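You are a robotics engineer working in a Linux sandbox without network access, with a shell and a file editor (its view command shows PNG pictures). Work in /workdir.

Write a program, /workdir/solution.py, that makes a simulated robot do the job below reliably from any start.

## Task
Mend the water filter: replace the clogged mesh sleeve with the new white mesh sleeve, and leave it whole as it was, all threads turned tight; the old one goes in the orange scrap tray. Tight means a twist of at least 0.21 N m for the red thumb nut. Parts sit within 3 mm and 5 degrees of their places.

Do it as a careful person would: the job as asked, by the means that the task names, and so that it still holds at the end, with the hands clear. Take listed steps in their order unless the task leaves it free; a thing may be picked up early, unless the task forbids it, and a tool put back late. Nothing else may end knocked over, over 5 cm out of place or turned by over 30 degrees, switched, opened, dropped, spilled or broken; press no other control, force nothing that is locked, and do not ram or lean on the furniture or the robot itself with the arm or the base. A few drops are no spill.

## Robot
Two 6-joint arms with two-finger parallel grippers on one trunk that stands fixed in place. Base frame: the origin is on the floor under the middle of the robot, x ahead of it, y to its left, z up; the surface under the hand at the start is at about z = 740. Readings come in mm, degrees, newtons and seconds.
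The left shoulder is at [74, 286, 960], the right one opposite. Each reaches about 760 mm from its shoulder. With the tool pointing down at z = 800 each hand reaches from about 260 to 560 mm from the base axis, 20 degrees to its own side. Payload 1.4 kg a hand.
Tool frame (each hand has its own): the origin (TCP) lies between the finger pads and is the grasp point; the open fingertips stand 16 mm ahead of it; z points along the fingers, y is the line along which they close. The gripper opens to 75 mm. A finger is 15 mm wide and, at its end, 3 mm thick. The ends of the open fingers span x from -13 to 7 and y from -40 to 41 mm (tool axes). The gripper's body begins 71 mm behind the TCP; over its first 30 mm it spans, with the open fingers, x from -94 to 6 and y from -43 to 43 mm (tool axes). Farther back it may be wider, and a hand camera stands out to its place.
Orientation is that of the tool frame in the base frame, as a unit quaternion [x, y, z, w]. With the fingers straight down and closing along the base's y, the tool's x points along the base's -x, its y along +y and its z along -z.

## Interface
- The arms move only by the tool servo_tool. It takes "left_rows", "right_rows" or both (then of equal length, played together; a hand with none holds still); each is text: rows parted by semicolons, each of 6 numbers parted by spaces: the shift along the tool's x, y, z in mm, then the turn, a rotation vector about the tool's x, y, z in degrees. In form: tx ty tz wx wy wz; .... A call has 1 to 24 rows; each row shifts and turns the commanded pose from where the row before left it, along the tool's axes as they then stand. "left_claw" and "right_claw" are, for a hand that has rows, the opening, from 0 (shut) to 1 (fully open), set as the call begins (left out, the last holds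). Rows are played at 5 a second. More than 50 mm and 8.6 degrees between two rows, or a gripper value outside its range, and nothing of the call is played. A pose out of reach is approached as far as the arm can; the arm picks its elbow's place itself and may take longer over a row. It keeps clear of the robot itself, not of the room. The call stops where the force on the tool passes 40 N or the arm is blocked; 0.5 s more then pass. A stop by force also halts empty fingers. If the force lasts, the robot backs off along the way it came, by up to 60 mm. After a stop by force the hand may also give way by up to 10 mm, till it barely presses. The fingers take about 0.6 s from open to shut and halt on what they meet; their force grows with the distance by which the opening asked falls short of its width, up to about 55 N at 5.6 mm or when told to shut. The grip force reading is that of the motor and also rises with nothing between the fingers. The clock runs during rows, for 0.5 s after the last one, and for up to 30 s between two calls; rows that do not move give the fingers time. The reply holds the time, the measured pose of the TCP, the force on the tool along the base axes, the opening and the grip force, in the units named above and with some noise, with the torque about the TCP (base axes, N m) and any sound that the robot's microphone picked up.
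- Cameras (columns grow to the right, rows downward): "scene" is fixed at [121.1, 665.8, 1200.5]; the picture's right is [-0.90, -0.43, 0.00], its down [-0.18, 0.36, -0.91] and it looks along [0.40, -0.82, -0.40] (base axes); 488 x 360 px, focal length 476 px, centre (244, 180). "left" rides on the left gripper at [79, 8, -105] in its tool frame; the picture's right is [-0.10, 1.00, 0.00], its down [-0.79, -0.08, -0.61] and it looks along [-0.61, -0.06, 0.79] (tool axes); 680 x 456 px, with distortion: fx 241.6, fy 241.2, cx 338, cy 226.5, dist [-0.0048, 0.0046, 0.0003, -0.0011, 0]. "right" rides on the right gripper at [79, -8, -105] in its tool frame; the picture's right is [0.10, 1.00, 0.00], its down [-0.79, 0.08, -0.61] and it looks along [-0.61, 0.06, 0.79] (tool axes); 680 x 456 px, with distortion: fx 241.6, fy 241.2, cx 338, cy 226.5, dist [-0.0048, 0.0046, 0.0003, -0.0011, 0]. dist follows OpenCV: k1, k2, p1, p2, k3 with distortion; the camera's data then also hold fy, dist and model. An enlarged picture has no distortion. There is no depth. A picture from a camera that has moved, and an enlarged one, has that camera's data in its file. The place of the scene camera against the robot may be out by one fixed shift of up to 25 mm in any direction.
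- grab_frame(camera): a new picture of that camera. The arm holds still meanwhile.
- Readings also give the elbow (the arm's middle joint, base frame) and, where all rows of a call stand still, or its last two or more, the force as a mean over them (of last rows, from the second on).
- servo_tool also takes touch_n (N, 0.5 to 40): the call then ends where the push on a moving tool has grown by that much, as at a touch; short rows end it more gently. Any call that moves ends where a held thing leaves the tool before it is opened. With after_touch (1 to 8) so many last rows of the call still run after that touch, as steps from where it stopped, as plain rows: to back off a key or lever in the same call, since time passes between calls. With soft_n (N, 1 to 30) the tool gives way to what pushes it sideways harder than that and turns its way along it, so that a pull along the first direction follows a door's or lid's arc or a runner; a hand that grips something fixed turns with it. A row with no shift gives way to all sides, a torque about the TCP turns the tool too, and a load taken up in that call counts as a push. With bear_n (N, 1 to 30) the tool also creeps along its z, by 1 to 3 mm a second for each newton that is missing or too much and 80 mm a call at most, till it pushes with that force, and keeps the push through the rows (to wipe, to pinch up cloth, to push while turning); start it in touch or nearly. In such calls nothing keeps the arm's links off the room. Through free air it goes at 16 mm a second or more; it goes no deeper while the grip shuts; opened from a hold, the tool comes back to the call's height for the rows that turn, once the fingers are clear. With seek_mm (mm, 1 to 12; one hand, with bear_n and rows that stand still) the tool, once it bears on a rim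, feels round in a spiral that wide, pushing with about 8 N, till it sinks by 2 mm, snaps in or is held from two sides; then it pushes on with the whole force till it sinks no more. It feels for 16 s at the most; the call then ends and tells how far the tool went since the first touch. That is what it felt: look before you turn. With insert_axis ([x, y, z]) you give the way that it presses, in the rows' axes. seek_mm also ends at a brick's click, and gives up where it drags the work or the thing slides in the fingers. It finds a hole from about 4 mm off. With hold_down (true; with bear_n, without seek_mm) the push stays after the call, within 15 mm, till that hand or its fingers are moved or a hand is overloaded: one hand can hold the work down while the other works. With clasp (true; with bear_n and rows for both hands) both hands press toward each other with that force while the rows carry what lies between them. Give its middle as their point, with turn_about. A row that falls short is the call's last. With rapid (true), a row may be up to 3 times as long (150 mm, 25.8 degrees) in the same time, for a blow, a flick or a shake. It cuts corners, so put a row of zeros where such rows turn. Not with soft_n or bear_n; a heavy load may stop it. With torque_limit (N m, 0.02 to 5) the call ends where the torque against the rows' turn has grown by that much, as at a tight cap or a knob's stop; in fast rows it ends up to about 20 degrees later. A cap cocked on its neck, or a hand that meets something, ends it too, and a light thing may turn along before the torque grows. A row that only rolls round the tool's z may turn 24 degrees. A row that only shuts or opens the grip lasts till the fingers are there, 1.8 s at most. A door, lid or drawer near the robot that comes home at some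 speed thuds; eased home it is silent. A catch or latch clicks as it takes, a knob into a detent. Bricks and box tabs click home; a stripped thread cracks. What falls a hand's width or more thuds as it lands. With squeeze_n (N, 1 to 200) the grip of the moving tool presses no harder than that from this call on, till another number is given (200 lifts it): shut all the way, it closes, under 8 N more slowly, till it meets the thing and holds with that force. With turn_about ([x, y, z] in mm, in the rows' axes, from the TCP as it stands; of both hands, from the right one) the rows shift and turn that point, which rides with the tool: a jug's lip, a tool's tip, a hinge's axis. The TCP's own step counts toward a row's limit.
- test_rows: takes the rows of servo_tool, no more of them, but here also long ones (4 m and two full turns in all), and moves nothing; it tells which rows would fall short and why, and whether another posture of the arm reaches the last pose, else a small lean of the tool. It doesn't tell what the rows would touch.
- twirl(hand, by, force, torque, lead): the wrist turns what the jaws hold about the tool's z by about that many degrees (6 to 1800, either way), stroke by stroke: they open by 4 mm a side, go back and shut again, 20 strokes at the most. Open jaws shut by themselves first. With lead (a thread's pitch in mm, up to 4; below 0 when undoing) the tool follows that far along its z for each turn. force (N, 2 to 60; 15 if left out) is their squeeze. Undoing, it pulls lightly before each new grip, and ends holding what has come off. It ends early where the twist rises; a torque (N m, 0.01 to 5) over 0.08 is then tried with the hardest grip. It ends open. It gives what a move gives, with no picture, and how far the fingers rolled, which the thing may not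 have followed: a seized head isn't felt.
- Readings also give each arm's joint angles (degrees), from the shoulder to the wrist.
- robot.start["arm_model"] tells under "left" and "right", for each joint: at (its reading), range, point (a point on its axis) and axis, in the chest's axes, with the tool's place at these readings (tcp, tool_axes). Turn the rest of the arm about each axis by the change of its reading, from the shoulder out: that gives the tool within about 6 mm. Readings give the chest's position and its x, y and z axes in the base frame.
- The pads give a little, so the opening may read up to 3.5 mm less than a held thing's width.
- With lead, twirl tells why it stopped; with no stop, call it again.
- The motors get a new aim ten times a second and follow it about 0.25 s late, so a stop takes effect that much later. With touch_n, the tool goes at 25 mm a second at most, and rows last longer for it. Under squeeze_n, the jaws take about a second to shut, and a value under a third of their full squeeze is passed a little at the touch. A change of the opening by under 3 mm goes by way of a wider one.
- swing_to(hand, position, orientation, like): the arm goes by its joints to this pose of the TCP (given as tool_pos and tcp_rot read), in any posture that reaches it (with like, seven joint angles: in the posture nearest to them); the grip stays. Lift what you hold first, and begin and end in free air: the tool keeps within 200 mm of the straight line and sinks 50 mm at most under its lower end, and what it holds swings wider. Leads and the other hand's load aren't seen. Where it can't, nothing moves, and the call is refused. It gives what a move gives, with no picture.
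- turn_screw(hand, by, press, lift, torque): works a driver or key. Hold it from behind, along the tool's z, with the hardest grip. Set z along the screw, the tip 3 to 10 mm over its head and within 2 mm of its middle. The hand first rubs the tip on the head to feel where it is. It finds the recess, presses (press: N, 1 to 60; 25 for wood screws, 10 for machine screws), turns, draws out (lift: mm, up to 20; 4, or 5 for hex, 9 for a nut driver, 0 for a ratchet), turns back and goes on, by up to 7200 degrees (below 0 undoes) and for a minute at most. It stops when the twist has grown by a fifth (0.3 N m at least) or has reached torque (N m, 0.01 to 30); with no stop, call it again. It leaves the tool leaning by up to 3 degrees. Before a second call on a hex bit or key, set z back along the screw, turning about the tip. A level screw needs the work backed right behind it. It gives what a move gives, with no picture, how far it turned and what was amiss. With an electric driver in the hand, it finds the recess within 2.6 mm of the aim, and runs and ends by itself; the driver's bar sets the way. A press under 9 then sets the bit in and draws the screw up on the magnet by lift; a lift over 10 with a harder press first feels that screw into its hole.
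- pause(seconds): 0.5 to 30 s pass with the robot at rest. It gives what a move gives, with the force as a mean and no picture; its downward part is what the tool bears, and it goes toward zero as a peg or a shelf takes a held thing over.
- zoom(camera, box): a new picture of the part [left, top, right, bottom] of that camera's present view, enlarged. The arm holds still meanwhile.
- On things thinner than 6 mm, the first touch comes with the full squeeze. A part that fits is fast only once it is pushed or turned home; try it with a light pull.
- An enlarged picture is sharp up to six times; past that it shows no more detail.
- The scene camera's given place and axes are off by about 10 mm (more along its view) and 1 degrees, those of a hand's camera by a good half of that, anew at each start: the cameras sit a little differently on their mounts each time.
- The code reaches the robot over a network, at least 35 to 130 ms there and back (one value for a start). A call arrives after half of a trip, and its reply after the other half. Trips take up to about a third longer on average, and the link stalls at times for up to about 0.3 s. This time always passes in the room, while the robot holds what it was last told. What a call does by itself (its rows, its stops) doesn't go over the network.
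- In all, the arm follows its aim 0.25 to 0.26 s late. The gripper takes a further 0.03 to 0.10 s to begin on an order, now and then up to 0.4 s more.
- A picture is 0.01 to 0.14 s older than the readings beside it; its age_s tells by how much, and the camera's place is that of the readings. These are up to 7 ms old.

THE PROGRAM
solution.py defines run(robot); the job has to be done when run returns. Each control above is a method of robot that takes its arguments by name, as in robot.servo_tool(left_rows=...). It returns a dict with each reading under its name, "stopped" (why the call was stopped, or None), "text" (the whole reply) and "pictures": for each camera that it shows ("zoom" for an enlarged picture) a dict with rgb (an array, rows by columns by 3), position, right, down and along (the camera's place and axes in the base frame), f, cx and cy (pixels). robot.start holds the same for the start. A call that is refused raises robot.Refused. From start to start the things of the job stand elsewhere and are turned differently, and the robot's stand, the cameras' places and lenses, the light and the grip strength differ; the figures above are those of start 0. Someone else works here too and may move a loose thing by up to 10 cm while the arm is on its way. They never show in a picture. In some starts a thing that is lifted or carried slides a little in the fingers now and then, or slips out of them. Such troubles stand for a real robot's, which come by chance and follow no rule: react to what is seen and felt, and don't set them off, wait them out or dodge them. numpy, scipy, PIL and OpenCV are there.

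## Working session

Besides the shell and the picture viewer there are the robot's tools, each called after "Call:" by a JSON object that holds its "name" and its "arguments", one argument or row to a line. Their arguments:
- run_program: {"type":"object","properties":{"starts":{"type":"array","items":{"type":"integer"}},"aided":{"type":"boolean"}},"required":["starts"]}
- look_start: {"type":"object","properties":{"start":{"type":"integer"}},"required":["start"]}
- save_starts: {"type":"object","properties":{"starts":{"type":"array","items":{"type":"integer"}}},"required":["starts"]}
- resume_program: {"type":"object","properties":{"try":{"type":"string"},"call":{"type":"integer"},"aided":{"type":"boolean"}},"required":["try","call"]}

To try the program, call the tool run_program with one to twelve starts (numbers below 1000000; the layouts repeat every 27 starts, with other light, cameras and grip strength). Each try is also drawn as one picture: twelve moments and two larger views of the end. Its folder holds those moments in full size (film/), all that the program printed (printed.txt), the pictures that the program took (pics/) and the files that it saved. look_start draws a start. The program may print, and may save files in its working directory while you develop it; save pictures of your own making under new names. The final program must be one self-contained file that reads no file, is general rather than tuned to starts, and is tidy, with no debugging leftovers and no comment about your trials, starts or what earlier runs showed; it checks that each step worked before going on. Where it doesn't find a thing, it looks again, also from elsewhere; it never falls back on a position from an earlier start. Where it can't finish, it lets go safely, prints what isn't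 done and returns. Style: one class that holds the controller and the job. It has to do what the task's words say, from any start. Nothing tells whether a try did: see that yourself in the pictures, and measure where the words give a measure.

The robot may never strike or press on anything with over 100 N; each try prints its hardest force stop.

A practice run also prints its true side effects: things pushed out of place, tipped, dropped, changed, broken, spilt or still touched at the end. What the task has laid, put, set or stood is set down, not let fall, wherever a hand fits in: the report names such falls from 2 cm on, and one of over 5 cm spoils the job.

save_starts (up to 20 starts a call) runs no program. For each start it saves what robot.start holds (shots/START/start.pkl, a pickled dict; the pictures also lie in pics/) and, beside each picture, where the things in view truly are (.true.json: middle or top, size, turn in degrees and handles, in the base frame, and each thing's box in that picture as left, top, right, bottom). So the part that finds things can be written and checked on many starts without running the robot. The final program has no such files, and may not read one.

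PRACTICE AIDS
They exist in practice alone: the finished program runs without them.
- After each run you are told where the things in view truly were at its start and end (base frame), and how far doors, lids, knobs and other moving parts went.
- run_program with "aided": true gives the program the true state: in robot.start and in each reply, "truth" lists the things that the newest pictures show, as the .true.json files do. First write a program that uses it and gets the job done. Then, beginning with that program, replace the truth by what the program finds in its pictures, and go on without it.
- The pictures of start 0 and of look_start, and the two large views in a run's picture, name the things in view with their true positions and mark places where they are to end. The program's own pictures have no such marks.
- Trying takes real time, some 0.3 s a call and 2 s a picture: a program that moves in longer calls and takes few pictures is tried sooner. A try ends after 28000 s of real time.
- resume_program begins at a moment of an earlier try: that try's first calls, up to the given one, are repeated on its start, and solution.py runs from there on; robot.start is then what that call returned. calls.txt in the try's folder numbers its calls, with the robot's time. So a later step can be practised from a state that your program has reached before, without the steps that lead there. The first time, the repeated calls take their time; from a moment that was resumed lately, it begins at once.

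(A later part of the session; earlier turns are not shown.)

```bash
cd /workdir; ls; ls runs; wc -l src/*.py dev/*.py; cat solution.py
```

```text
dev
pics
runs
shots
solution.py
src
start0
001_start0
004_start1
005_start16
006_start18
007_start14
007_start16
008_start14
009_start14
010_start14
011_start14
012_start1
012_start14
012_start16
012_start5
   112 src/a_geom.py
   250 src/b_vision.py
    45 src/c_model.py
   252 src/d_ctrl.py
   303 src/e_job.py
    17 dev/ana.py
    31 dev/ba.py
    19 dev/cal1.py
    27 dev/cal2.py
    30 dev/cal3.py
   150 dev/eng.py
    51 dev/fing.py
    23 dev/fit1.py
    10 dev/fric.py
    68 dev/harness.py
   962 dev/job.py
    26 dev/kin.py
    21 dev/lay.py
    36 dev/lib0.py
    14 dev/mont.py
    29 dev/sur.py
  2476 total
import sys,traceback; sys.path.insert(0,'/workdir/dev')
from harness import *
def run(robot):
    j=begin(robot)
    try: go(j)
    except Exception: traceback.print_exc(file=sys.stdout)
    finally: finish(j)
def go(j):
    for a in j.arms.values(): j.get_bearings(a);print(a.hand,a.errors,len(a.sightings))
    print(j.filter[:3,3],yaw_of(j.filter),j.things['new sleeve'].T)
    cv2.imwrite('bare.png',j.bare.astype('uint8')*255);j.mark('cal')
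    for n in('right nut','left nut'):
        t=j.things[n];j.unscrew(t);print(n,t.arm.hand,j.measure_grasp(t));j.put_aside(t);print(t.T[:3,3]);j.mark(n[0])
    t=j.things['cover'];T=j.place_of(t)
    (m,yaw),tilt,a=max(((j.best_yaw(a,t,T,tilt,yaw_of(T)+np.arange(-30,31,15)),tilt,a) for a in j.arms.values() for tilt in(10,20)),key=lambda x:x[0][0]-x[1]/100)
    print(m,yaw,tilt,a.hand)
    g=j.grasp_pose(t,T,yaw,tilt);j.travel(a,raised(g,65),opening=75);j.sight_filter(a);j.aim(a,raised(g,38),tolerance=2);j.glide(a,g,8);j.show(a)
    print(j.shut_on(a,t));j.show(a);j.take(a,t);j.mark('cov')
    for k in range(4): j.lift(a,18,5);j.show(a);j.look(a,apply(j.filter,corners_of(j.assembly())))
    print(j.measure_grasp(t));j.put_aside(t);j.mark('open')
    F=j.filter;side=HANDS[a.hand];j.lift(a,110)
    for x,y,z,yaw,tilt in((-20,0,170,0,10),(10,0,165,-60,15),(10,30,165,50,15),(-70,0,150,0,25),(40,0,150,-20,15)):
        q=j.solve(a,hand_pose(apply(F,(x,side*y,z)),side*yaw,tilt))
        if j.room(a,q)>0: j.swing(a,q);j.look(a,apply(F,corners_of(BODY+[tube('red',25,0,110)])),5)
    j.mark('seen')
```

```bash
cd /workdir; cat src/a_geom.py src/b_vision.py src/c_model.py
```

```text
from types import SimpleNamespace as Bag

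import cv2
import numpy as np

HANDS = {"left": 1, "right": -1}
TABLE = 740.0
DEG = np.pi / 180


# ---------------------------------------------------------------- poses (mm, degrees)

def pose(shift=(0, 0, 0), turn=(0, 0, 0)):
    """The 4 x 4 pose of a shift and a rotation vector."""
    T = np.eye(4)
    T[:3, :3] = cv2.Rodrigues(np.asarray(turn, float) * DEG)[0]
    T[:3, 3] = shift
    return T


def step(x):
    return pose(x[:3], x[3:])


def unstep(T):
    """Shift and rotation vector of a pose that turns by less than half a turn."""
    axis = np.array([T[2, 1] - T[1, 2], T[0, 2] - T[2, 0], T[1, 0] - T[0, 1]])
    size = np.linalg.norm(axis)
    angle = np.arctan2(size, T[0, 0] + T[1, 1] + T[2, 2] - 1)
    return np.concatenate([T[:3, 3], axis * angle / (DEG * max(size, 1e-12))])


def inv(T):
    out = np.eye(4)
    out[:3, :3] = T[:3, :3].T
    out[:3, 3] = -T[:3, :3].T @ T[:3, 3]
    return out


def apply(T, points):
    return np.asarray(points, float) @ T[:3, :3].T + T[:3, 3]


def frame(axes, origin):
    """The pose with these (nearly orthogonal) axes."""
    u, _, vt = np.linalg.svd(np.transpose(axes))
    T = pose(origin)
    T[:3, :3] = u @ vt
    return T


def from_quaternion(position, quaternion):
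    vector, w = np.asarray(quaternion[:3], float), quaternion[3]
    size = max(np.linalg.norm(vector), 1e-12)
    return pose(position, vector / size * 2 * np.arctan2(size, w) / DEG)


def upright(position, yaw=0.0):
    return pose(position, (0, 0, yaw))


def yaw_of(T):
    return np.arctan2(T[1, 0], T[0, 0]) / DEG


def lean_of(T):
    return np.arccos(np.clip(T[2, 2], -1, 1)) / DEG


def wrap(angle, period=360):
    return (angle + period / 2) % period - period / 2


def hand_pose(position, yaw, tilt=0.0):
    """The tool from above, its camera facing along yaw, the fingers leaning that way by tilt."""
    return upright(position, yaw) @ pose(turn=(0, 180 - tilt, 0))


def raised(T, height):
    return pose((0, 0, height)) @ T


# ---------------------------------------------------------------- kinematics

def forward(arm, q, jacobian=False):
    """The tool's pose at these joint angles, by the robot's own model."""
    T, axes, points = np.eye(4), [], []
    for point, axis, angle in zip(arm.points, arm.axes, q - arm.home):
        if jacobian:
            axes.append(T[:3, :3] @ axis)
            points.append(apply(T, point))
        joint = pose(point, axis * angle)
        joint[:3, 3] -= joint[:3, :3] @ point
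        T = T @ joint
    T = T @ arm.tool
    if not jacobian:
        return T
    return T, np.vstack([np.cross(axes, T[:3, 3] - points).T * DEG, np.transpose(axes)])


def inverse(arm, goal, q):
    """The joint angles near q that give this pose, or None."""
    q = np.array(q, float)
    for _ in range(25):
        T, J = forward(arm, q, True)
        miss = np.concatenate([goal[:3, 3] - T[:3, 3], unstep(goal @ inv(T))[3:]])
        if np.abs(miss).max() < 1e-3:
            return q
        change = np.linalg.solve(J, miss)
        q += change / max(1, np.abs(change).max() / 25)
        q[2] = max(q[2], 18)
    return None


# ---------------------------------------------------------------- solids and their edges

def tube(colour, radius, low, high, bore=0.0, at=(0, 0), edges="tbs"):
    """An upright cylinder. Edges: top, bottom, sides, and the bore's inner rim."""
    return Bag(round=True, colour=colour, radius=radius, low=low, high=high, bore=bore,
               at=np.array(at, float), edges=edges)


def block(colour, low, high, edges=True):
    return Bag(round=False, colour=colour, low=np.array(low, float), high=np.array(high, float),
               edges=edges)


def ray_hits(solid, eye, rays):
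    """How far along each ray from the eye the solid begins."""
    with np.errstate(all="ignore"):
        if solid.round:
            a, b = (solid.low - eye[2]) / rays[:, 2], (solid.high - eye[2]) / rays[:, 2]
            off = eye[:2] - solid.at
            square, along = (rays[:, :2] ** 2).sum(1), rays[:, :2] @ off

            def crossings(radius):
                root = np.sqrt(along ** 2 - square * (off @ off - radius ** 2))
                return (-along - root) / square, (-along + root) / square

            near, far = crossings(solid.radius)
            near, far = np.maximum(np.minimum(a, b), near), np.minimum(np.maximum(a, b), far)
            if solid.bore:
                a, b = crossings(solid.bore)
                near = np.where((near > a) & (near < b), b, near)
        else:
            a, b = (solid.low - eye) / rays, (solid.high - eye) / rays
            near, far = np.minimum(a, b).max(1), np.maximum(a, b).min(1)
        return np.where((near < far) & (near > 0), near, np.inf)


def line_points(a, b, spacing):
    length = np.linalg.norm(b - a)
    count = max(2, int(length / spacing))
    share = (np.arange(count)[:, None] + 0.5) / count
    return np.hstack([a + (b - a) * share, np.tile((b - a) / length, (count, 1))])


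def ring_points(centre, radius, height, spacing):
    count = max(16, int(2 * np.pi * radius / spacing))
    angle = np.arange(count) * 2 * np.pi / count
    x, y, zero = np.cos(angle), np.sin(angle), np.zeros(count)
    return np.column_stack([centre[0] + radius * x, centre[1] + radius * y, zero + height, -y, x, zero])


def outline(solid, eye, spacing):
    """Points on the solid's edges as seen from the eye, each with its tangent."""
    found = [np.zeros((0, 6))]
    if solid.round:
        for edge, radius, height in (("t", solid.radius, solid.high), ("b", solid.radius, solid.low),
                                     ("i", solid.bore, solid.high)):
            if edge in solid.edges:
                found.append(ring_points(solid.at, radius, height, spacing))
        off = eye[:2] - solid.at
        if "s" in solid.edges and np.linalg.norm(off) > solid.radius:
            spread = np.arccos(solid.radius / np.linalg.norm(off))
            for angle in np.arctan2(off[1], off[0]) + np.array([-spread, spread]):
                xy = solid.at + solid.radius * np.array([np.cos(angle), np.sin(angle)])
                found.append(line_points(np.append(xy, solid.low), np.append(xy, solid.high), spacing))
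    elif solid.edges:
        for corner in np.ndindex(2, 2, 2):
            start = np.where(corner, solid.high, solid.low)
            for axis in np.flatnonzero(np.array(corner) == 0):
                found.append(line_points(start, np.where(np.arange(3) == axis, solid.high, start), spacing))
    return np.vstack(found)


def project(view, points):
    """Pixels of points in the camera's frame."""
    return points[..., :2] / np.maximum(points[..., 2:], 1e-6) * view.f + view.centre


def cast(view, bodies, pixels):
    """Depth and number (-1 for none) of the first solid at each pixel; bodies are (solids, pose)."""
    rays = np.column_stack([(pixels - view.centre) / view.f, np.ones(len(pixels))])
    hits = np.array([ray_hits(solid, inv(T)[:3, 3], rays @ T[:3, :3]) for solids, T in bodies for solid in solids])
    depth = hits.min(0)
    return depth, np.where(np.isfinite(depth), hits.argmin(0), -1)


def edge_pixels(view, T, edges):
    """Pixels and picture normals of edge points, and which of them lie in the picture."""
    points = apply(T, edges[:, :3])
    pixels = project(view, points)
    along = project(view, apply(T, edges[:, :3] + 0.1 * edges[:, 3:])) - pixels
    normals = along[:, ::-1] * [-1, 1] / np.maximum(np.linalg.norm(along, axis=1), 1e-9)[:, None]
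    inside = (points[:, 2] > 20) & (pixels > 4).all(1) & (pixels < view.size - 5).all(1)
    return pixels, normals, inside


def sample(image, pixels):
    maps = np.asarray(pixels, np.float32)
    return cv2.remap(image, maps, None, cv2.INTER_LINEAR, borderMode=cv2.BORDER_REPLICATE)


def solid_edges(view, solids, T, others=()):
    """The visible edges of a body at pose T in the camera, with the change of colour across each."""
    eye = inv(T)[:3, 3]
    spacing = np.clip(5 * np.linalg.norm(eye) / view.f, 0.8, 2.5)
    outlines = [outline(solid, eye, spacing) for solid in solids]
    edges = np.vstack(outlines)
    owner = np.repeat(np.arange(len(solids)), [len(o) for o in outlines])
    pixels, normals, keep = edge_pixels(view, T, edges)
    bodies = [(solids, T), *others]
    depth = apply(T, edges[:, :3])[:, 2]
    before_depth, before = cast(view, bodies, pixels - 2 * normals)
    after_depth, after = cast(view, bodies, pixels + 2 * normals)
    keep &= cast(view, bodies, pixels)[0] > depth - 0.3
    keep &= ((before == owner) | (after == owner)) & (np.minimum(before_depth, after_depth) > depth - 8)
    keep &= sample(view.hidden, pixels[None])[0] == 0
    colours = np.array([COLOURS[s.colour] for body, _ in bodies for s in body] + [COLOURS["steel"]])
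    change = colours[after] - colours[before]
    size = np.linalg.norm(change, axis=1)
    return Bag(points=edges[keep, :3], pixels=pixels[keep], normals=normals[keep], owner=owner[keep],
               change=(change / np.maximum(size, 1e-6)[:, None])[keep], signed=size[keep] > 0.1)


def finger_edges(view, T):
    """The outline of both black fingers, for the tool at pose T in the camera."""
    edges = []
    for side in (1, -1):
        corners = (FINGER + [0, view.opening / 2, 0]) * [1, side, 1]
        edges += [line_points(a, b, 0.8)[1:-1] * [1, 1, 1, side, side, side] for a, b in zip(corners, corners[1:])]
    edges = np.vstack(edges)
    pixels, normals, keep = edge_pixels(view, T, edges)
    return Bag(points=edges[keep, :3], pixels=pixels[keep], normals=normals[keep], owner=np.zeros(keep.sum(), int),
               change=np.tile([1.0, 0, 0], (keep.sum(), 1)), signed=np.ones(keep.sum(), bool))


def finger_mask(view, T):
    """Where the fingers and the gripper hide the picture."""
    mask = np.zeros(view.rgb.shape[:2], np.uint8)
    shapes = [GRIPPER] + [(np.vstack([FINGER, FINGER_ROOT]) + [0, view.opening / 2, 0]) * [1, side, 1]
                          for side in (1, -1)]
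    for corners in shapes:
        cv2.fillPoly(mask, [np.round(project(view, apply(T, corners))).astype(np.int32)], 255)
    return cv2.dilate(mask, np.ones((3, 3), np.uint8), iterations=2 + int(view.f / 200))


# ---------------------------------------------------------------- fitting edges to a picture

def tints(rgb):
    """Brightness, redness and yellowness, on a scale that doesn't depend on the light."""
    return np.log(rgb + 25) @ np.array([[1 / 3, 1, 0.5], [1 / 3, -1, 0.5], [1 / 3, 0, -1]], np.float32)


def edge_response(view, edges, reach):
    """The picture across each edge, up to reach pixels either way, and how edge-like each place is."""
    across = edges.pixels[:, None] + edges.normals[:, None] * np.arange(-reach - 1, reach + 2)[None, :, None]
    along = edges.normals[:, None, ::-1] * [1.5, -1.5]
    profile = sum(sample(view.smooth, across + k * along) for k in (-1, 0, 1)) / 3
    tint = tints(profile)
    rise = tint[:, 2:] - tint[:, :-2]
    response = np.where(edges.signed[:, None], (rise * edges.change[:, None]).sum(2), np.abs(rise[..., 0]))
    return profile[:, 2:] - profile[:, :-2], response


def match_edges(view, edges, reach):
    """For each edge point, the distance along its normal to the picture's edge, and that edge's strength."""
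    slope, response = edge_response(view, edges, reach + 3)
    middle, offsets = response[:, 3:-3], np.arange(-reach, reach + 1)
    peak = (middle >= response[:, 2:-4]) & (middle >= response[:, 4:-2])
    score = peak * np.sqrt(np.maximum(middle, 0)) * np.exp(-0.5 * (offsets / (0.8 * reach)) ** 2)
    row, best = np.arange(len(score)), score.argmax(1) + 3
    strength = np.where(score.max(1) > 0, response[row, best], 0)
    steep = (slope * slope[row, best][:, None]).sum(2)
    best = best + np.argmax([steep[row, best + k] for k in range(-2, 3)], 0) - 2
    a, b, c = (steep[row, best + k] for k in (-1, 0, 1))
    return best - reach - 3 + np.clip(0.5 * (a - c) / np.minimum(a - 2 * b + c, -1e-9), -0.5, 0.5), strength


def best_shift(view, edges, reach):
    """The shift of all edges in the picture, up to reach pixels, at which they match best."""
    span = int(1.5 * reach) + 3
    response = np.clip(edge_response(view, edges, span)[1], 0, 0.15) * np.where(edges.signed, 1, 0.4)[:, None]
    response = cv2.GaussianBlur(response.astype(np.float32), (9, 1), 2)
    grid = np.arange(-reach, reach + 1, 2.0)
    shifts = np.stack(np.meshgrid(grid, grid), -1).reshape(-1, 2)
    columns = np.round(shifts @ edges.normals.T + span).astype(int)
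    return shifts[response[np.arange(len(response)), columns].sum(1).argmax()]


def fit_edges(view, edges_at, T, sigma, slack, noise=2.0):
    """Refines the pose T of a body in the camera until its edges lie on the picture's.

    sigma is the doubt about T along and about the body's axes, slack how far off (mm) it may be in the picture.
    """
    prior, stiffness, failed = T, np.diag(1 / np.square(sigma)), Bag(T=T, share=0.0)
    edges = edges_at(T)
    if len(edges.points) < 12:
        return failed
    scale = view.f / apply(T, edges.points)[:, 2].mean()
    if slack * scale > 8:
        T = pose(np.append(best_shift(view, edges, int(min(slack * scale, 110))) / scale, 0)) @ T
    for reach in (20, 14, 10, 7, 5, 3, 3)[0 if slack > 12 else 2:]:
        edges = edges_at(T)
        if len(edges.points) < 12:
            return failed
        distance, strength = match_edges(view, edges, reach)
        found = edges.pixels + edges.normals * distance[:, None]
        trust = np.clip(strength / 0.15, 0, 1) * (strength > 0.03) * np.where(edges.signed, 1, 0.4) / noise ** 2
        for turn in range(4):
            points = apply(T, edges.points)
            miss = ((found - project(view, points)) * edges.normals).sum(1)
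            pull = np.column_stack([edges.normals, -(edges.normals * points[:, :2]).sum(1) / points[:, 2]])
            pull = (pull * view.f / points[:, 2:]) @ T[:3, :3]
            J = np.hstack([pull, np.cross(edges.points, pull) * DEG])
            weight = trust / (1 + (miss / max(reach / (2 + turn), 0.8)) ** 2) ** 2
            info, force = J.T @ (J * weight[:, None]), J.T @ (weight * miss)
            change = np.linalg.solve(info + stiffness, force - stiffness @ unstep(inv(prior) @ T))
            T = T @ step(change)
    good = (np.abs(miss) < max(1.5, 0.35 * scale)) & (strength > 0.04)
    share = good[edges.signed].mean() if edges.signed.sum() >= 12 else 0.0
    return Bag(T=T, share=share, info=info, force=force - info @ change, edges=edges, good=good, found=found)


def top_view(view, height, low, high):
    """The picture laid on the plane at this height, one pixel a mm from low to high (x, y), and what of it was seen."""
    x, y = np.meshgrid(np.arange(low[0], high[0]), np.arange(low[1], high[1]), indexing="ij")
    points = apply(inv(view.camera), np.stack([x, y, np.full(x.shape, height)], -1))
    pixels = project(view, points)
    seen = (points[..., 2] > 30) & (pixels > 0).all(2) & (pixels < view.size - 1).all(2)
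    return tints(sample(view.smooth, pixels)), seen & (sample(view.hidden, pixels) == 0)


def disc_score(tint, seen, colour, inner, outer):
    """At each place of a top view, how well the circle of radius inner has this colour against that of radius outer."""
    level = np.where(seen, tint @ (np.array(COLOURS[colour]) / np.linalg.norm(COLOURS[colour])), np.nan)
    pad = int(max(inner, outer)) + 1
    level = np.pad(level.astype(np.float32), pad, constant_values=np.nan)
    total = 0
    for angle in np.arange(24) * np.pi / 12:
        a, b = (pad + np.round(r * np.array([np.cos(angle), np.sin(angle)])).astype(int) for r in (inner, outer))
        rise = level[a[0]:, a[1]:][:seen.shape[0], :seen.shape[1]] - level[b[0]:, b[1]:][:seen.shape[0], :seen.shape[1]]
        total = total + np.clip(np.nan_to_num(rise) / (0.4 * np.linalg.norm(COLOURS[colour])), -1, 1)
    return total / 24


def peaks(score, least, count):
    """The best places of a score map, at least 15 pixels apart."""
    score = cv2.GaussianBlur(score.astype(np.float32), (0, 0), 1.0)
    places = np.argwhere((score >= cv2.dilate(score, np.ones((31, 31), np.uint8))) & (score > least))
    return places[np.argsort(-score[tuple(places.T)])][:count]


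# ---------------------------------------------------------------- the robot and the parts

JOINTS = [0, 1, 3, 4, 5, 6]
CHEST = np.array([0.0, 0.0, 960.0])
PIVOT = pose((400, 0, TABLE))
LAG = np.array([0.28, 0.95, 0.65, 0.7, 0.5, 0.5])
SAG = np.array([0.0, 0.0, -0.28, 0.25, 0.0, 0.0])
BACKLASH = np.array([-0.13, 0.0, 0.0, 0.0, 0.0, -0.07])
DOUBT = np.array([15, 15, 3, 0.3, 0.3, 3] + [1.5, 1.5, 1.5, 4, 4, 4] + [6, 6, 6, 0.7, 0.7, 0.7])
STRAY = np.diag(np.square([0.3, 0.3, 0.3, 0.1, 0.1, 0.1]))
FULL_OPENING = 75.0

FINGER = np.array([[6.57, 14.74, -30], [6.45, 7.55, -12.69], [5.6, 3.01, 15.5], [5.6, 0.16, 15.7],
                   [-7.7, -0.33, 12.23], [-39.85, 1.37, -25]])
FINGER_ROOT = np.array([[-90, 0, -70], [7, 0, -70], [7, 36, -70], [7, 30, -48]])
GRIPPER = np.array([[7, -60, -62], [7, 60, -62], [-94, 60, -62], [-94, -60, -62]])
FINGER_SLICES = [(15, -8, 3), (0, -18, 6), (-13, -30, 8), (-30, -45, 14), (-48, -68, 28)]
SLAB = [block("black", (-110, -430, 810), (168, 430, 895))]
AREA = np.array([[150, -420], [660, 420]])

COLOURS = {"steel": (0, 0, 0), "black": (-1, 0, 0), "red": (-0.3, 1.4, 0.7), "brass": (-0.3, 0.25, 1),
           "blue": (-0.5, -0.6, -1.2), "white": (0.6, 0, 0), "mesh": (-0.3, 0, 0), "grime": (-0.7, 0.2, 0.4)}

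STUD_Y = 70.0
BODY = [block("steel", (-54.5, -94.5, 0), (54.5, 94.5, 10)), tube("brass", 35.9, 10, 55),
        block("brass", (-58, -12, 14), (58, 12, 38), edges=False)]
BODY += [tube("brass", 11.9, 10, 56, at=(0, y), edges="bs") for y in (-STUD_Y, STUD_Y)]
BODY += [tube("white", 3.2, 56, 82, at=(0, y), edges="") for y in (-STUD_Y, STUD_Y)]

# grip: the height at which a part is held, depth: how far ahead of the TCP that point lies,
# mark: the colour and height of a disc or ring on it, a radius on that and radii off it.
COVER = dict(solids=[tube("black", 29.4, 1.4, 53.7), block("black", (-13.9, -84.9, 1), (13.9, 84.9, 9.2))],
             width=58.8, grip=38, depth=2, mark=("black", 53, 22, [36]), round=False)
NUT = dict(solids=[tube("red", 14.65, 7.3, 18, bore=3.9, edges="tbsi"), tube("red", 7, 0, 7.3, edges=""),
                   tube("black", 3.9, 0, 17, edges="")],
           width=29.3, grip=13, depth=9, mark=("red", 18, 8, [21]), round=True)
NEW_SLEEVE = dict(solids=[tube("white", 23, 66, 72, bore=19, edges="tsi"), tube("mesh", 22.5, 6, 66, bore=19.5, edges=""),
                          tube("white", 23, 0, 6, bore=19, edges="bs")],
                  width=46, grip=58, depth=2, mark=("white", 72, 21, [15, 26]), round=True)
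PARTS = {"left nut": (NUT, (0, STUD_Y, 64)), "right nut": (NUT, (0, -STUD_Y, 64)), "cover": (COVER, (0, 0, 55)),
         "new sleeve": (NEW_SLEEVE, None)}
PITCH = 1.25
NUT_TILT = 15.0
```

```bash
cd /workdir; cat src/d_ctrl.py
```

```text
def eased(rows):
    """Shares of a way, for about so many rows at full pace, with a gentle end."""
    count = int(1.5 * rows) + 1
    return np.sin(np.arange(1, count + 1) / count * np.pi / 2)


def moved(solids, shift):
    """The same solids, shifted."""
    out = [Bag(**vars(solid)) for solid in solids]
    for solid in out:
        if solid.round:
            solid.at, solid.low, solid.high = solid.at + shift[:2], solid.low + shift[2], solid.high + shift[2]
        else:
            solid.low, solid.high = solid.low + shift, solid.high + shift
    return out


def corners_of(solids):
    return np.vstack([ring_points(s.at, s.radius, z, 1e3)[:, :3] for s in solids if s.round for z in (s.low, s.high)]
                     + [np.where(list(np.ndindex(2, 2, 2)), s.high, s.low) for s in solids if not s.round])


def distance_to(bodies, points):
    """How near any of the points comes to any of the bodies (solids, pose); below 0 if inside."""
    nearest = np.inf
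    for solids, T in bodies:
        local = apply(inv(T), points)
        for s in solids:
            if s.round:
                gaps = np.column_stack([np.linalg.norm(local[:, :2] - s.at, axis=1) - s.radius,
                                        np.maximum(s.low - local[:, 2], local[:, 2] - s.high)])
            else:
                gaps = np.maximum(s.low - local, local - s.high)
            nearest = min(nearest, (np.linalg.norm(np.maximum(gaps, 0), axis=1) + np.minimum(gaps.max(1), 0)).min())
    return nearest


def hand_points(opening):
    """Points on the outside of the fingers, the gripper and its camera, in the tool's frame."""
    points = [[x, side * (opening / 2 + y), z] for z, back, thick in FINGER_SLICES for side in (1, -1)
              for x in np.linspace(back, 7, 4) for y in (0, thick)]
    points += [[x, y, z] for x in (-94, -60, -25, 8) for y in (-50, -17, 17, 50) for z in (-66, -105)]
    points += [[x, y, z] for x in (35, 66, 110) for y in (-24, 0, 24) for z in (-95, -140)]
    return np.array(points, float)


def bare_table(view):
    """Which cells of the work area show smooth, bare steel."""
    tint, seen = top_view(view, TABLE, *AREA)
    tint = cv2.GaussianBlur(tint, (0, 0), 1.5)
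    rough = np.linalg.norm(np.dstack([cv2.Sobel(tint, -1, 1, 0), cv2.Sobel(tint, -1, 0, 1)]), axis=2) / 8
    smooth = seen & (rough < 0.02)
    middle = np.s_[60:380, 170:-170]
    if smooth[middle].sum() < 2000:
        return np.zeros_like(smooth)
    off = tint - np.median(tint[middle][smooth[middle]], 0)
    return smooth & (off[..., 0] > -0.6) & (np.abs(off[..., 1:]).max(2) < 0.14)


def true_tool(arm, q, sense, errors):
    """Where the tool really is at these joint readings, given the arm's errors (stand, joints, camera)."""
    return PIVOT @ step(errors[:6]) @ inv(PIVOT) @ forward(arm, q + errors[6:12] + BACKLASH * sense)


def true_mount(arm, errors):
    return step(errors[12:]) @ arm.mount


def calibrate(arm):
    """Fits the arm's errors to all that its camera has seen of its own fingers and of the filter."""
    def misses(errors):
        back = inv(true_mount(arm, errors))
        return np.array([unstep(s.back @ back @ (np.eye(4) if s.target is None else
                                                 inv(true_tool(arm, s.q, s.sense, errors)) @ s.target))
                         for s in arm.sightings])

    for turn in range(4):
        miss = misses(arm.errors)
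        slopes = np.stack([(misses(arm.errors + 0.01 * e) - miss) / 0.01 for e in np.eye(18)], -1)
        info, force = np.diag(DOUBT ** -2.0), -arm.errors / DOUBT ** 2
        for s, m, J in zip(arm.sightings, miss, slopes):
            weight = 1 / (1 + m @ s.info @ m / 60) if turn > 1 else 1
            info, force = info + weight * J.T @ s.info @ J, force + weight * J.T @ (s.force - s.info @ m)
        arm.errors = arm.errors + np.linalg.solve(info, force)


class Job:
    def __init__(self, robot):
        self.robot = robot
        self.arms = {hand: self.make_arm(hand) for hand in HANDS}
        self.filter = None
        self.bare = np.zeros(AREA[1] - AREA[0], bool)
        self.things = {name: Bag(name=name, **kind, T=None, arm=None, grasp=None, seat=seat)
                       for name, (kind, seat) in PARTS.items()}

    def make_arm(self, hand):
        start = self.robot.start
        model, picture = start["arm_model"][hand], start["pictures"][hand]
        home, limits, points, axes = (np.array(model[key], float)[JOINTS] for key in ("at", "range", "point", "axis"))
        reading = from_quaternion(start[hand + "_tool_pos"], start[hand + "_tcp_rot"])
        camera = frame([picture["right"], picture["down"], picture["along"]], picture["position"])
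        arm = Bag(hand=hand, home=home, limits=limits, points=points + CHEST,
                  axes=axes / np.linalg.norm(axes, axis=1)[:, None],
                  tool=frame(model["tool_axes"], model["tcp"] + CHEST), mount=inv(reading) @ camera,
                  lens=Bag(f=picture["f"], centre=np.array([picture["cx"], picture["cy"]])),
                  frame_size=np.array(picture["rgb"].shape[1::-1]), errors=np.zeros(18), sightings=[],
                  sense=np.zeros(6), parked=False, opening=start[hand + "_opening"], aim=reading)
        arm.q = inverse(arm, reading, home)
        arm.want, arm.order = arm.q.copy(), arm.q.copy()
        return arm

    # ------------------------------------------------------------ moving

    def note(self, reply):
        """Takes in the readings of a reply."""
        for hand, arm in self.arms.items():
            rough = np.array(reply[hand + "_joint angles"])[JOINTS]
            q = inverse(arm, from_quaternion(reply[hand + "_tool_pos"], reply[hand + "_tcp_rot"]), rough)
            q = rough if q is None else q
            travel = q - arm.q
            arm.sense = np.clip(arm.sense + np.sign(travel) * np.maximum(np.abs(travel) - 0.04, 0) / 0.13, -1, 1)
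            arm.q, arm.opening = q, reply[hand + "_opening"]
            arm.force, arm.moment = np.array(reply[hand + "_force"]), np.array(reply[hand + "_moment"])
        return reply

    def tool(self, arm, q=None):
        return true_tool(arm, arm.q if q is None else q, arm.sense, arm.errors)

    def solve(self, arm, goal, near=None):
        """The joint readings at which the tool really is at the goal, or None if that is out of reach."""
        goal = PIVOT @ inv(step(arm.errors[:6])) @ inv(PIVOT) @ goal
        if near is None:
            towards = goal[:2, 3] - arm.points[0, :2]
            heading = np.arctan2(towards[1], towards[0]) / DEG
            turn = wrap(heading - yaw_of(goal) + 180)
            near = np.array([heading, 30, 70, 80, 90, turn]) * [arm.axes[0, 2], 1, 1, 1, 1, arm.axes[0, 2]]
        offset = arm.errors[6:12] + BACKLASH * arm.sense
        q = inverse(arm, goal, near + offset)
        return None if q is None else q - offset

    def room(self, arm, q):
        """By how many degrees the joints stay clear of their limits and of a stretched elbow."""
        if q is None:
            return -90.0
        return min((q - arm.limits[:, 0]).min(), (arm.limits[:, 1] - q).min(), q[2] - 28)

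    def send(self, arm, orders, opening=None, **options):
        """Plays a list of joint orders as rows."""
        rows, longest = [], 3 if options.get("rapid") else 1
        for order in orders:
            whole = unstep(inv(arm.aim) @ forward(arm, order))
            count = int(max(np.linalg.norm(whole[:3]) / 46, np.linalg.norm(whole[3:]) / 8.2) / longest) + 1
            for share in np.arange(1, count + 1) / count:
                row = np.round(unstep(inv(arm.aim) @ forward(arm, arm.order + share * (order - arm.order))), 3)
                rows.append(" ".join("%.3f" % value for value in row))
                arm.aim = arm.aim @ step(row)
            arm.order = order
        if opening is not None:
            options[arm.hand + "_claw"] = float(np.clip(opening / FULL_OPENING, 0, 1))
        for first in range(0, len(rows), 24):
            reply = self.note(self.robot.servo_tool(**{arm.hand + "_rows": ";".join(rows[first:first + 24])}, **options))
            if reply["stopped"]:
                break
        return reply

    def follow(self, arm, path, rest=1, **options):
        """Moves through a list of joint angles, each joint's order leading by what its friction holds back."""
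        orders, lead = [], arm.order - arm.want
        for q in path:
            travel = q - arm.want
            lead = lead + np.clip(np.abs(travel) / 0.1, 0, 1) * (SAG + LAG * np.sign(travel) - lead)
            arm.want = q
            orders.append(q + lead)
        return self.send(arm, orders + orders[-1:] * rest, **options)

    def line(self, arm, q, goal, pace):
        """Joint angles from q straight to the goal, about pace mm apart and closer at the end."""
        start, path = self.tool(arm, q), []
        whole = unstep(inv(start) @ goal)
        for share in eased(max(np.linalg.norm(whole[:3]), 4 * np.linalg.norm(whole[3:])) / pace):
            q = self.solve(arm, start @ step(share * whole), q)
            if q is None:
                raise RuntimeError("a pose is out of the %s arm's reach" % arm.hand)
            path.append(q)
        return path

    def glide(self, arm, goal, pace=15.0, **options):
        return self.follow(arm, self.line(arm, arm.want, goal, pace), **options)

    def lift(self, arm, height, pace=15.0, **options):
        return self.glide(arm, raised(self.tool(arm, arm.want), height), pace, **options)

    def swing(self, arm, q, **options):
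        """Moves joint by joint to these angles; for ways through free air."""
        start = arm.want
        way = np.linalg.norm(forward(arm, q)[:3, 3] - forward(arm, start)[:3, 3])
        shares = eased(max(way / 40, np.abs(q - start).max() / 8))
        return self.follow(arm, [start + share * (q - start) for share in shares], **options)

    def aim(self, arm, goal, points=((0, 0, 0),), tolerance=1.0, rise=10.0):
        """Comes down onto the goal, and again with a corrected aim until these points of the tool are on it.

        The joints stick and jump in small moves, but a longer move repeats well.
        """
        shift = np.zeros(6)
        for _ in range(4):
            target = pose(goal[:3, 3]) @ step(shift) @ pose(-goal[:3, 3]) @ goal
            path = self.line(arm, arm.want, raised(target, rise), 15)
            self.follow(arm, path + self.line(arm, path[-1], target, 4))
            miss = apply(goal, points) - apply(self.tool(arm), points)
            if np.linalg.norm(miss[:, :2], axis=1).max() < tolerance and abs(miss[:, 2].mean()) < 2.5:
                return
            shift[:3] += 0.8 * miss.mean(0)
            shift[5] += 0.8 * wrap(yaw_of(goal) - yaw_of(self.tool(arm))) * (len(points) > 1)

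    def grip(self, arm, opening, **options):
        rows = 2 + int(abs(opening - arm.opening) / 25)
        return self.send(arm, [arm.order] * rows, opening, **options)

    # ------------------------------------------------------------ looking

    def camera(self, arm):
        return self.tool(arm) @ true_mount(arm, arm.errors)

    def look(self, arm, points=None, margin=12):
        """A picture by this hand's camera, enlarged to these points with a margin in mm."""
        low, high = np.zeros(2), arm.frame_size
        if points is not None:
            local = apply(inv(self.camera(arm)), points)
            pixels = np.clip(project(arm.lens, local), 0, arm.frame_size)
            pad = margin * arm.lens.f / max(local[:, 2].mean(), 50)
            middle = (pixels.min(0) + pixels.max(0)) / 2
            half = np.maximum(np.ptp(pixels, axis=0) / 2 + pad, arm.frame_size / 11)
            half = np.minimum((half / arm.frame_size).max(), 0.5) * arm.frame_size
            middle = np.clip(middle, half, arm.frame_size - half)
            low, high = middle - half, middle + half
        picture = self.robot.zoom(camera=arm.hand, box=[int(round(v)) for v in (*low, *high)])["pictures"]["zoom"]
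        view = Bag(rgb=picture["rgb"], smooth=cv2.GaussianBlur(picture["rgb"].astype(np.float32), (0, 0), 0.7),
                   f=picture["f"], centre=np.array([picture["cx"], picture["cy"]]) - 0.5,
                   size=np.array(picture["rgb"].shape[1::-1]), opening=arm.opening, camera=self.camera(arm))
        view.hidden = finger_mask(view, inv(true_mount(arm, arm.errors)))
        return view

    def learn(self, arm, fit, target):
        """Adds a fitted pose, of the filter or (without a target) of the fingers, to the arm's calibration."""
        soften = np.linalg.inv(np.eye(6) + fit.info @ STRAY * (0.05 if target is None else 1))
        arm.sightings.append(Bag(back=inv(fit.T), info=soften @ fit.info, force=soften @ fit.force,
                                 target=target, q=arm.q, sense=arm.sense))
        calibrate(arm)
```

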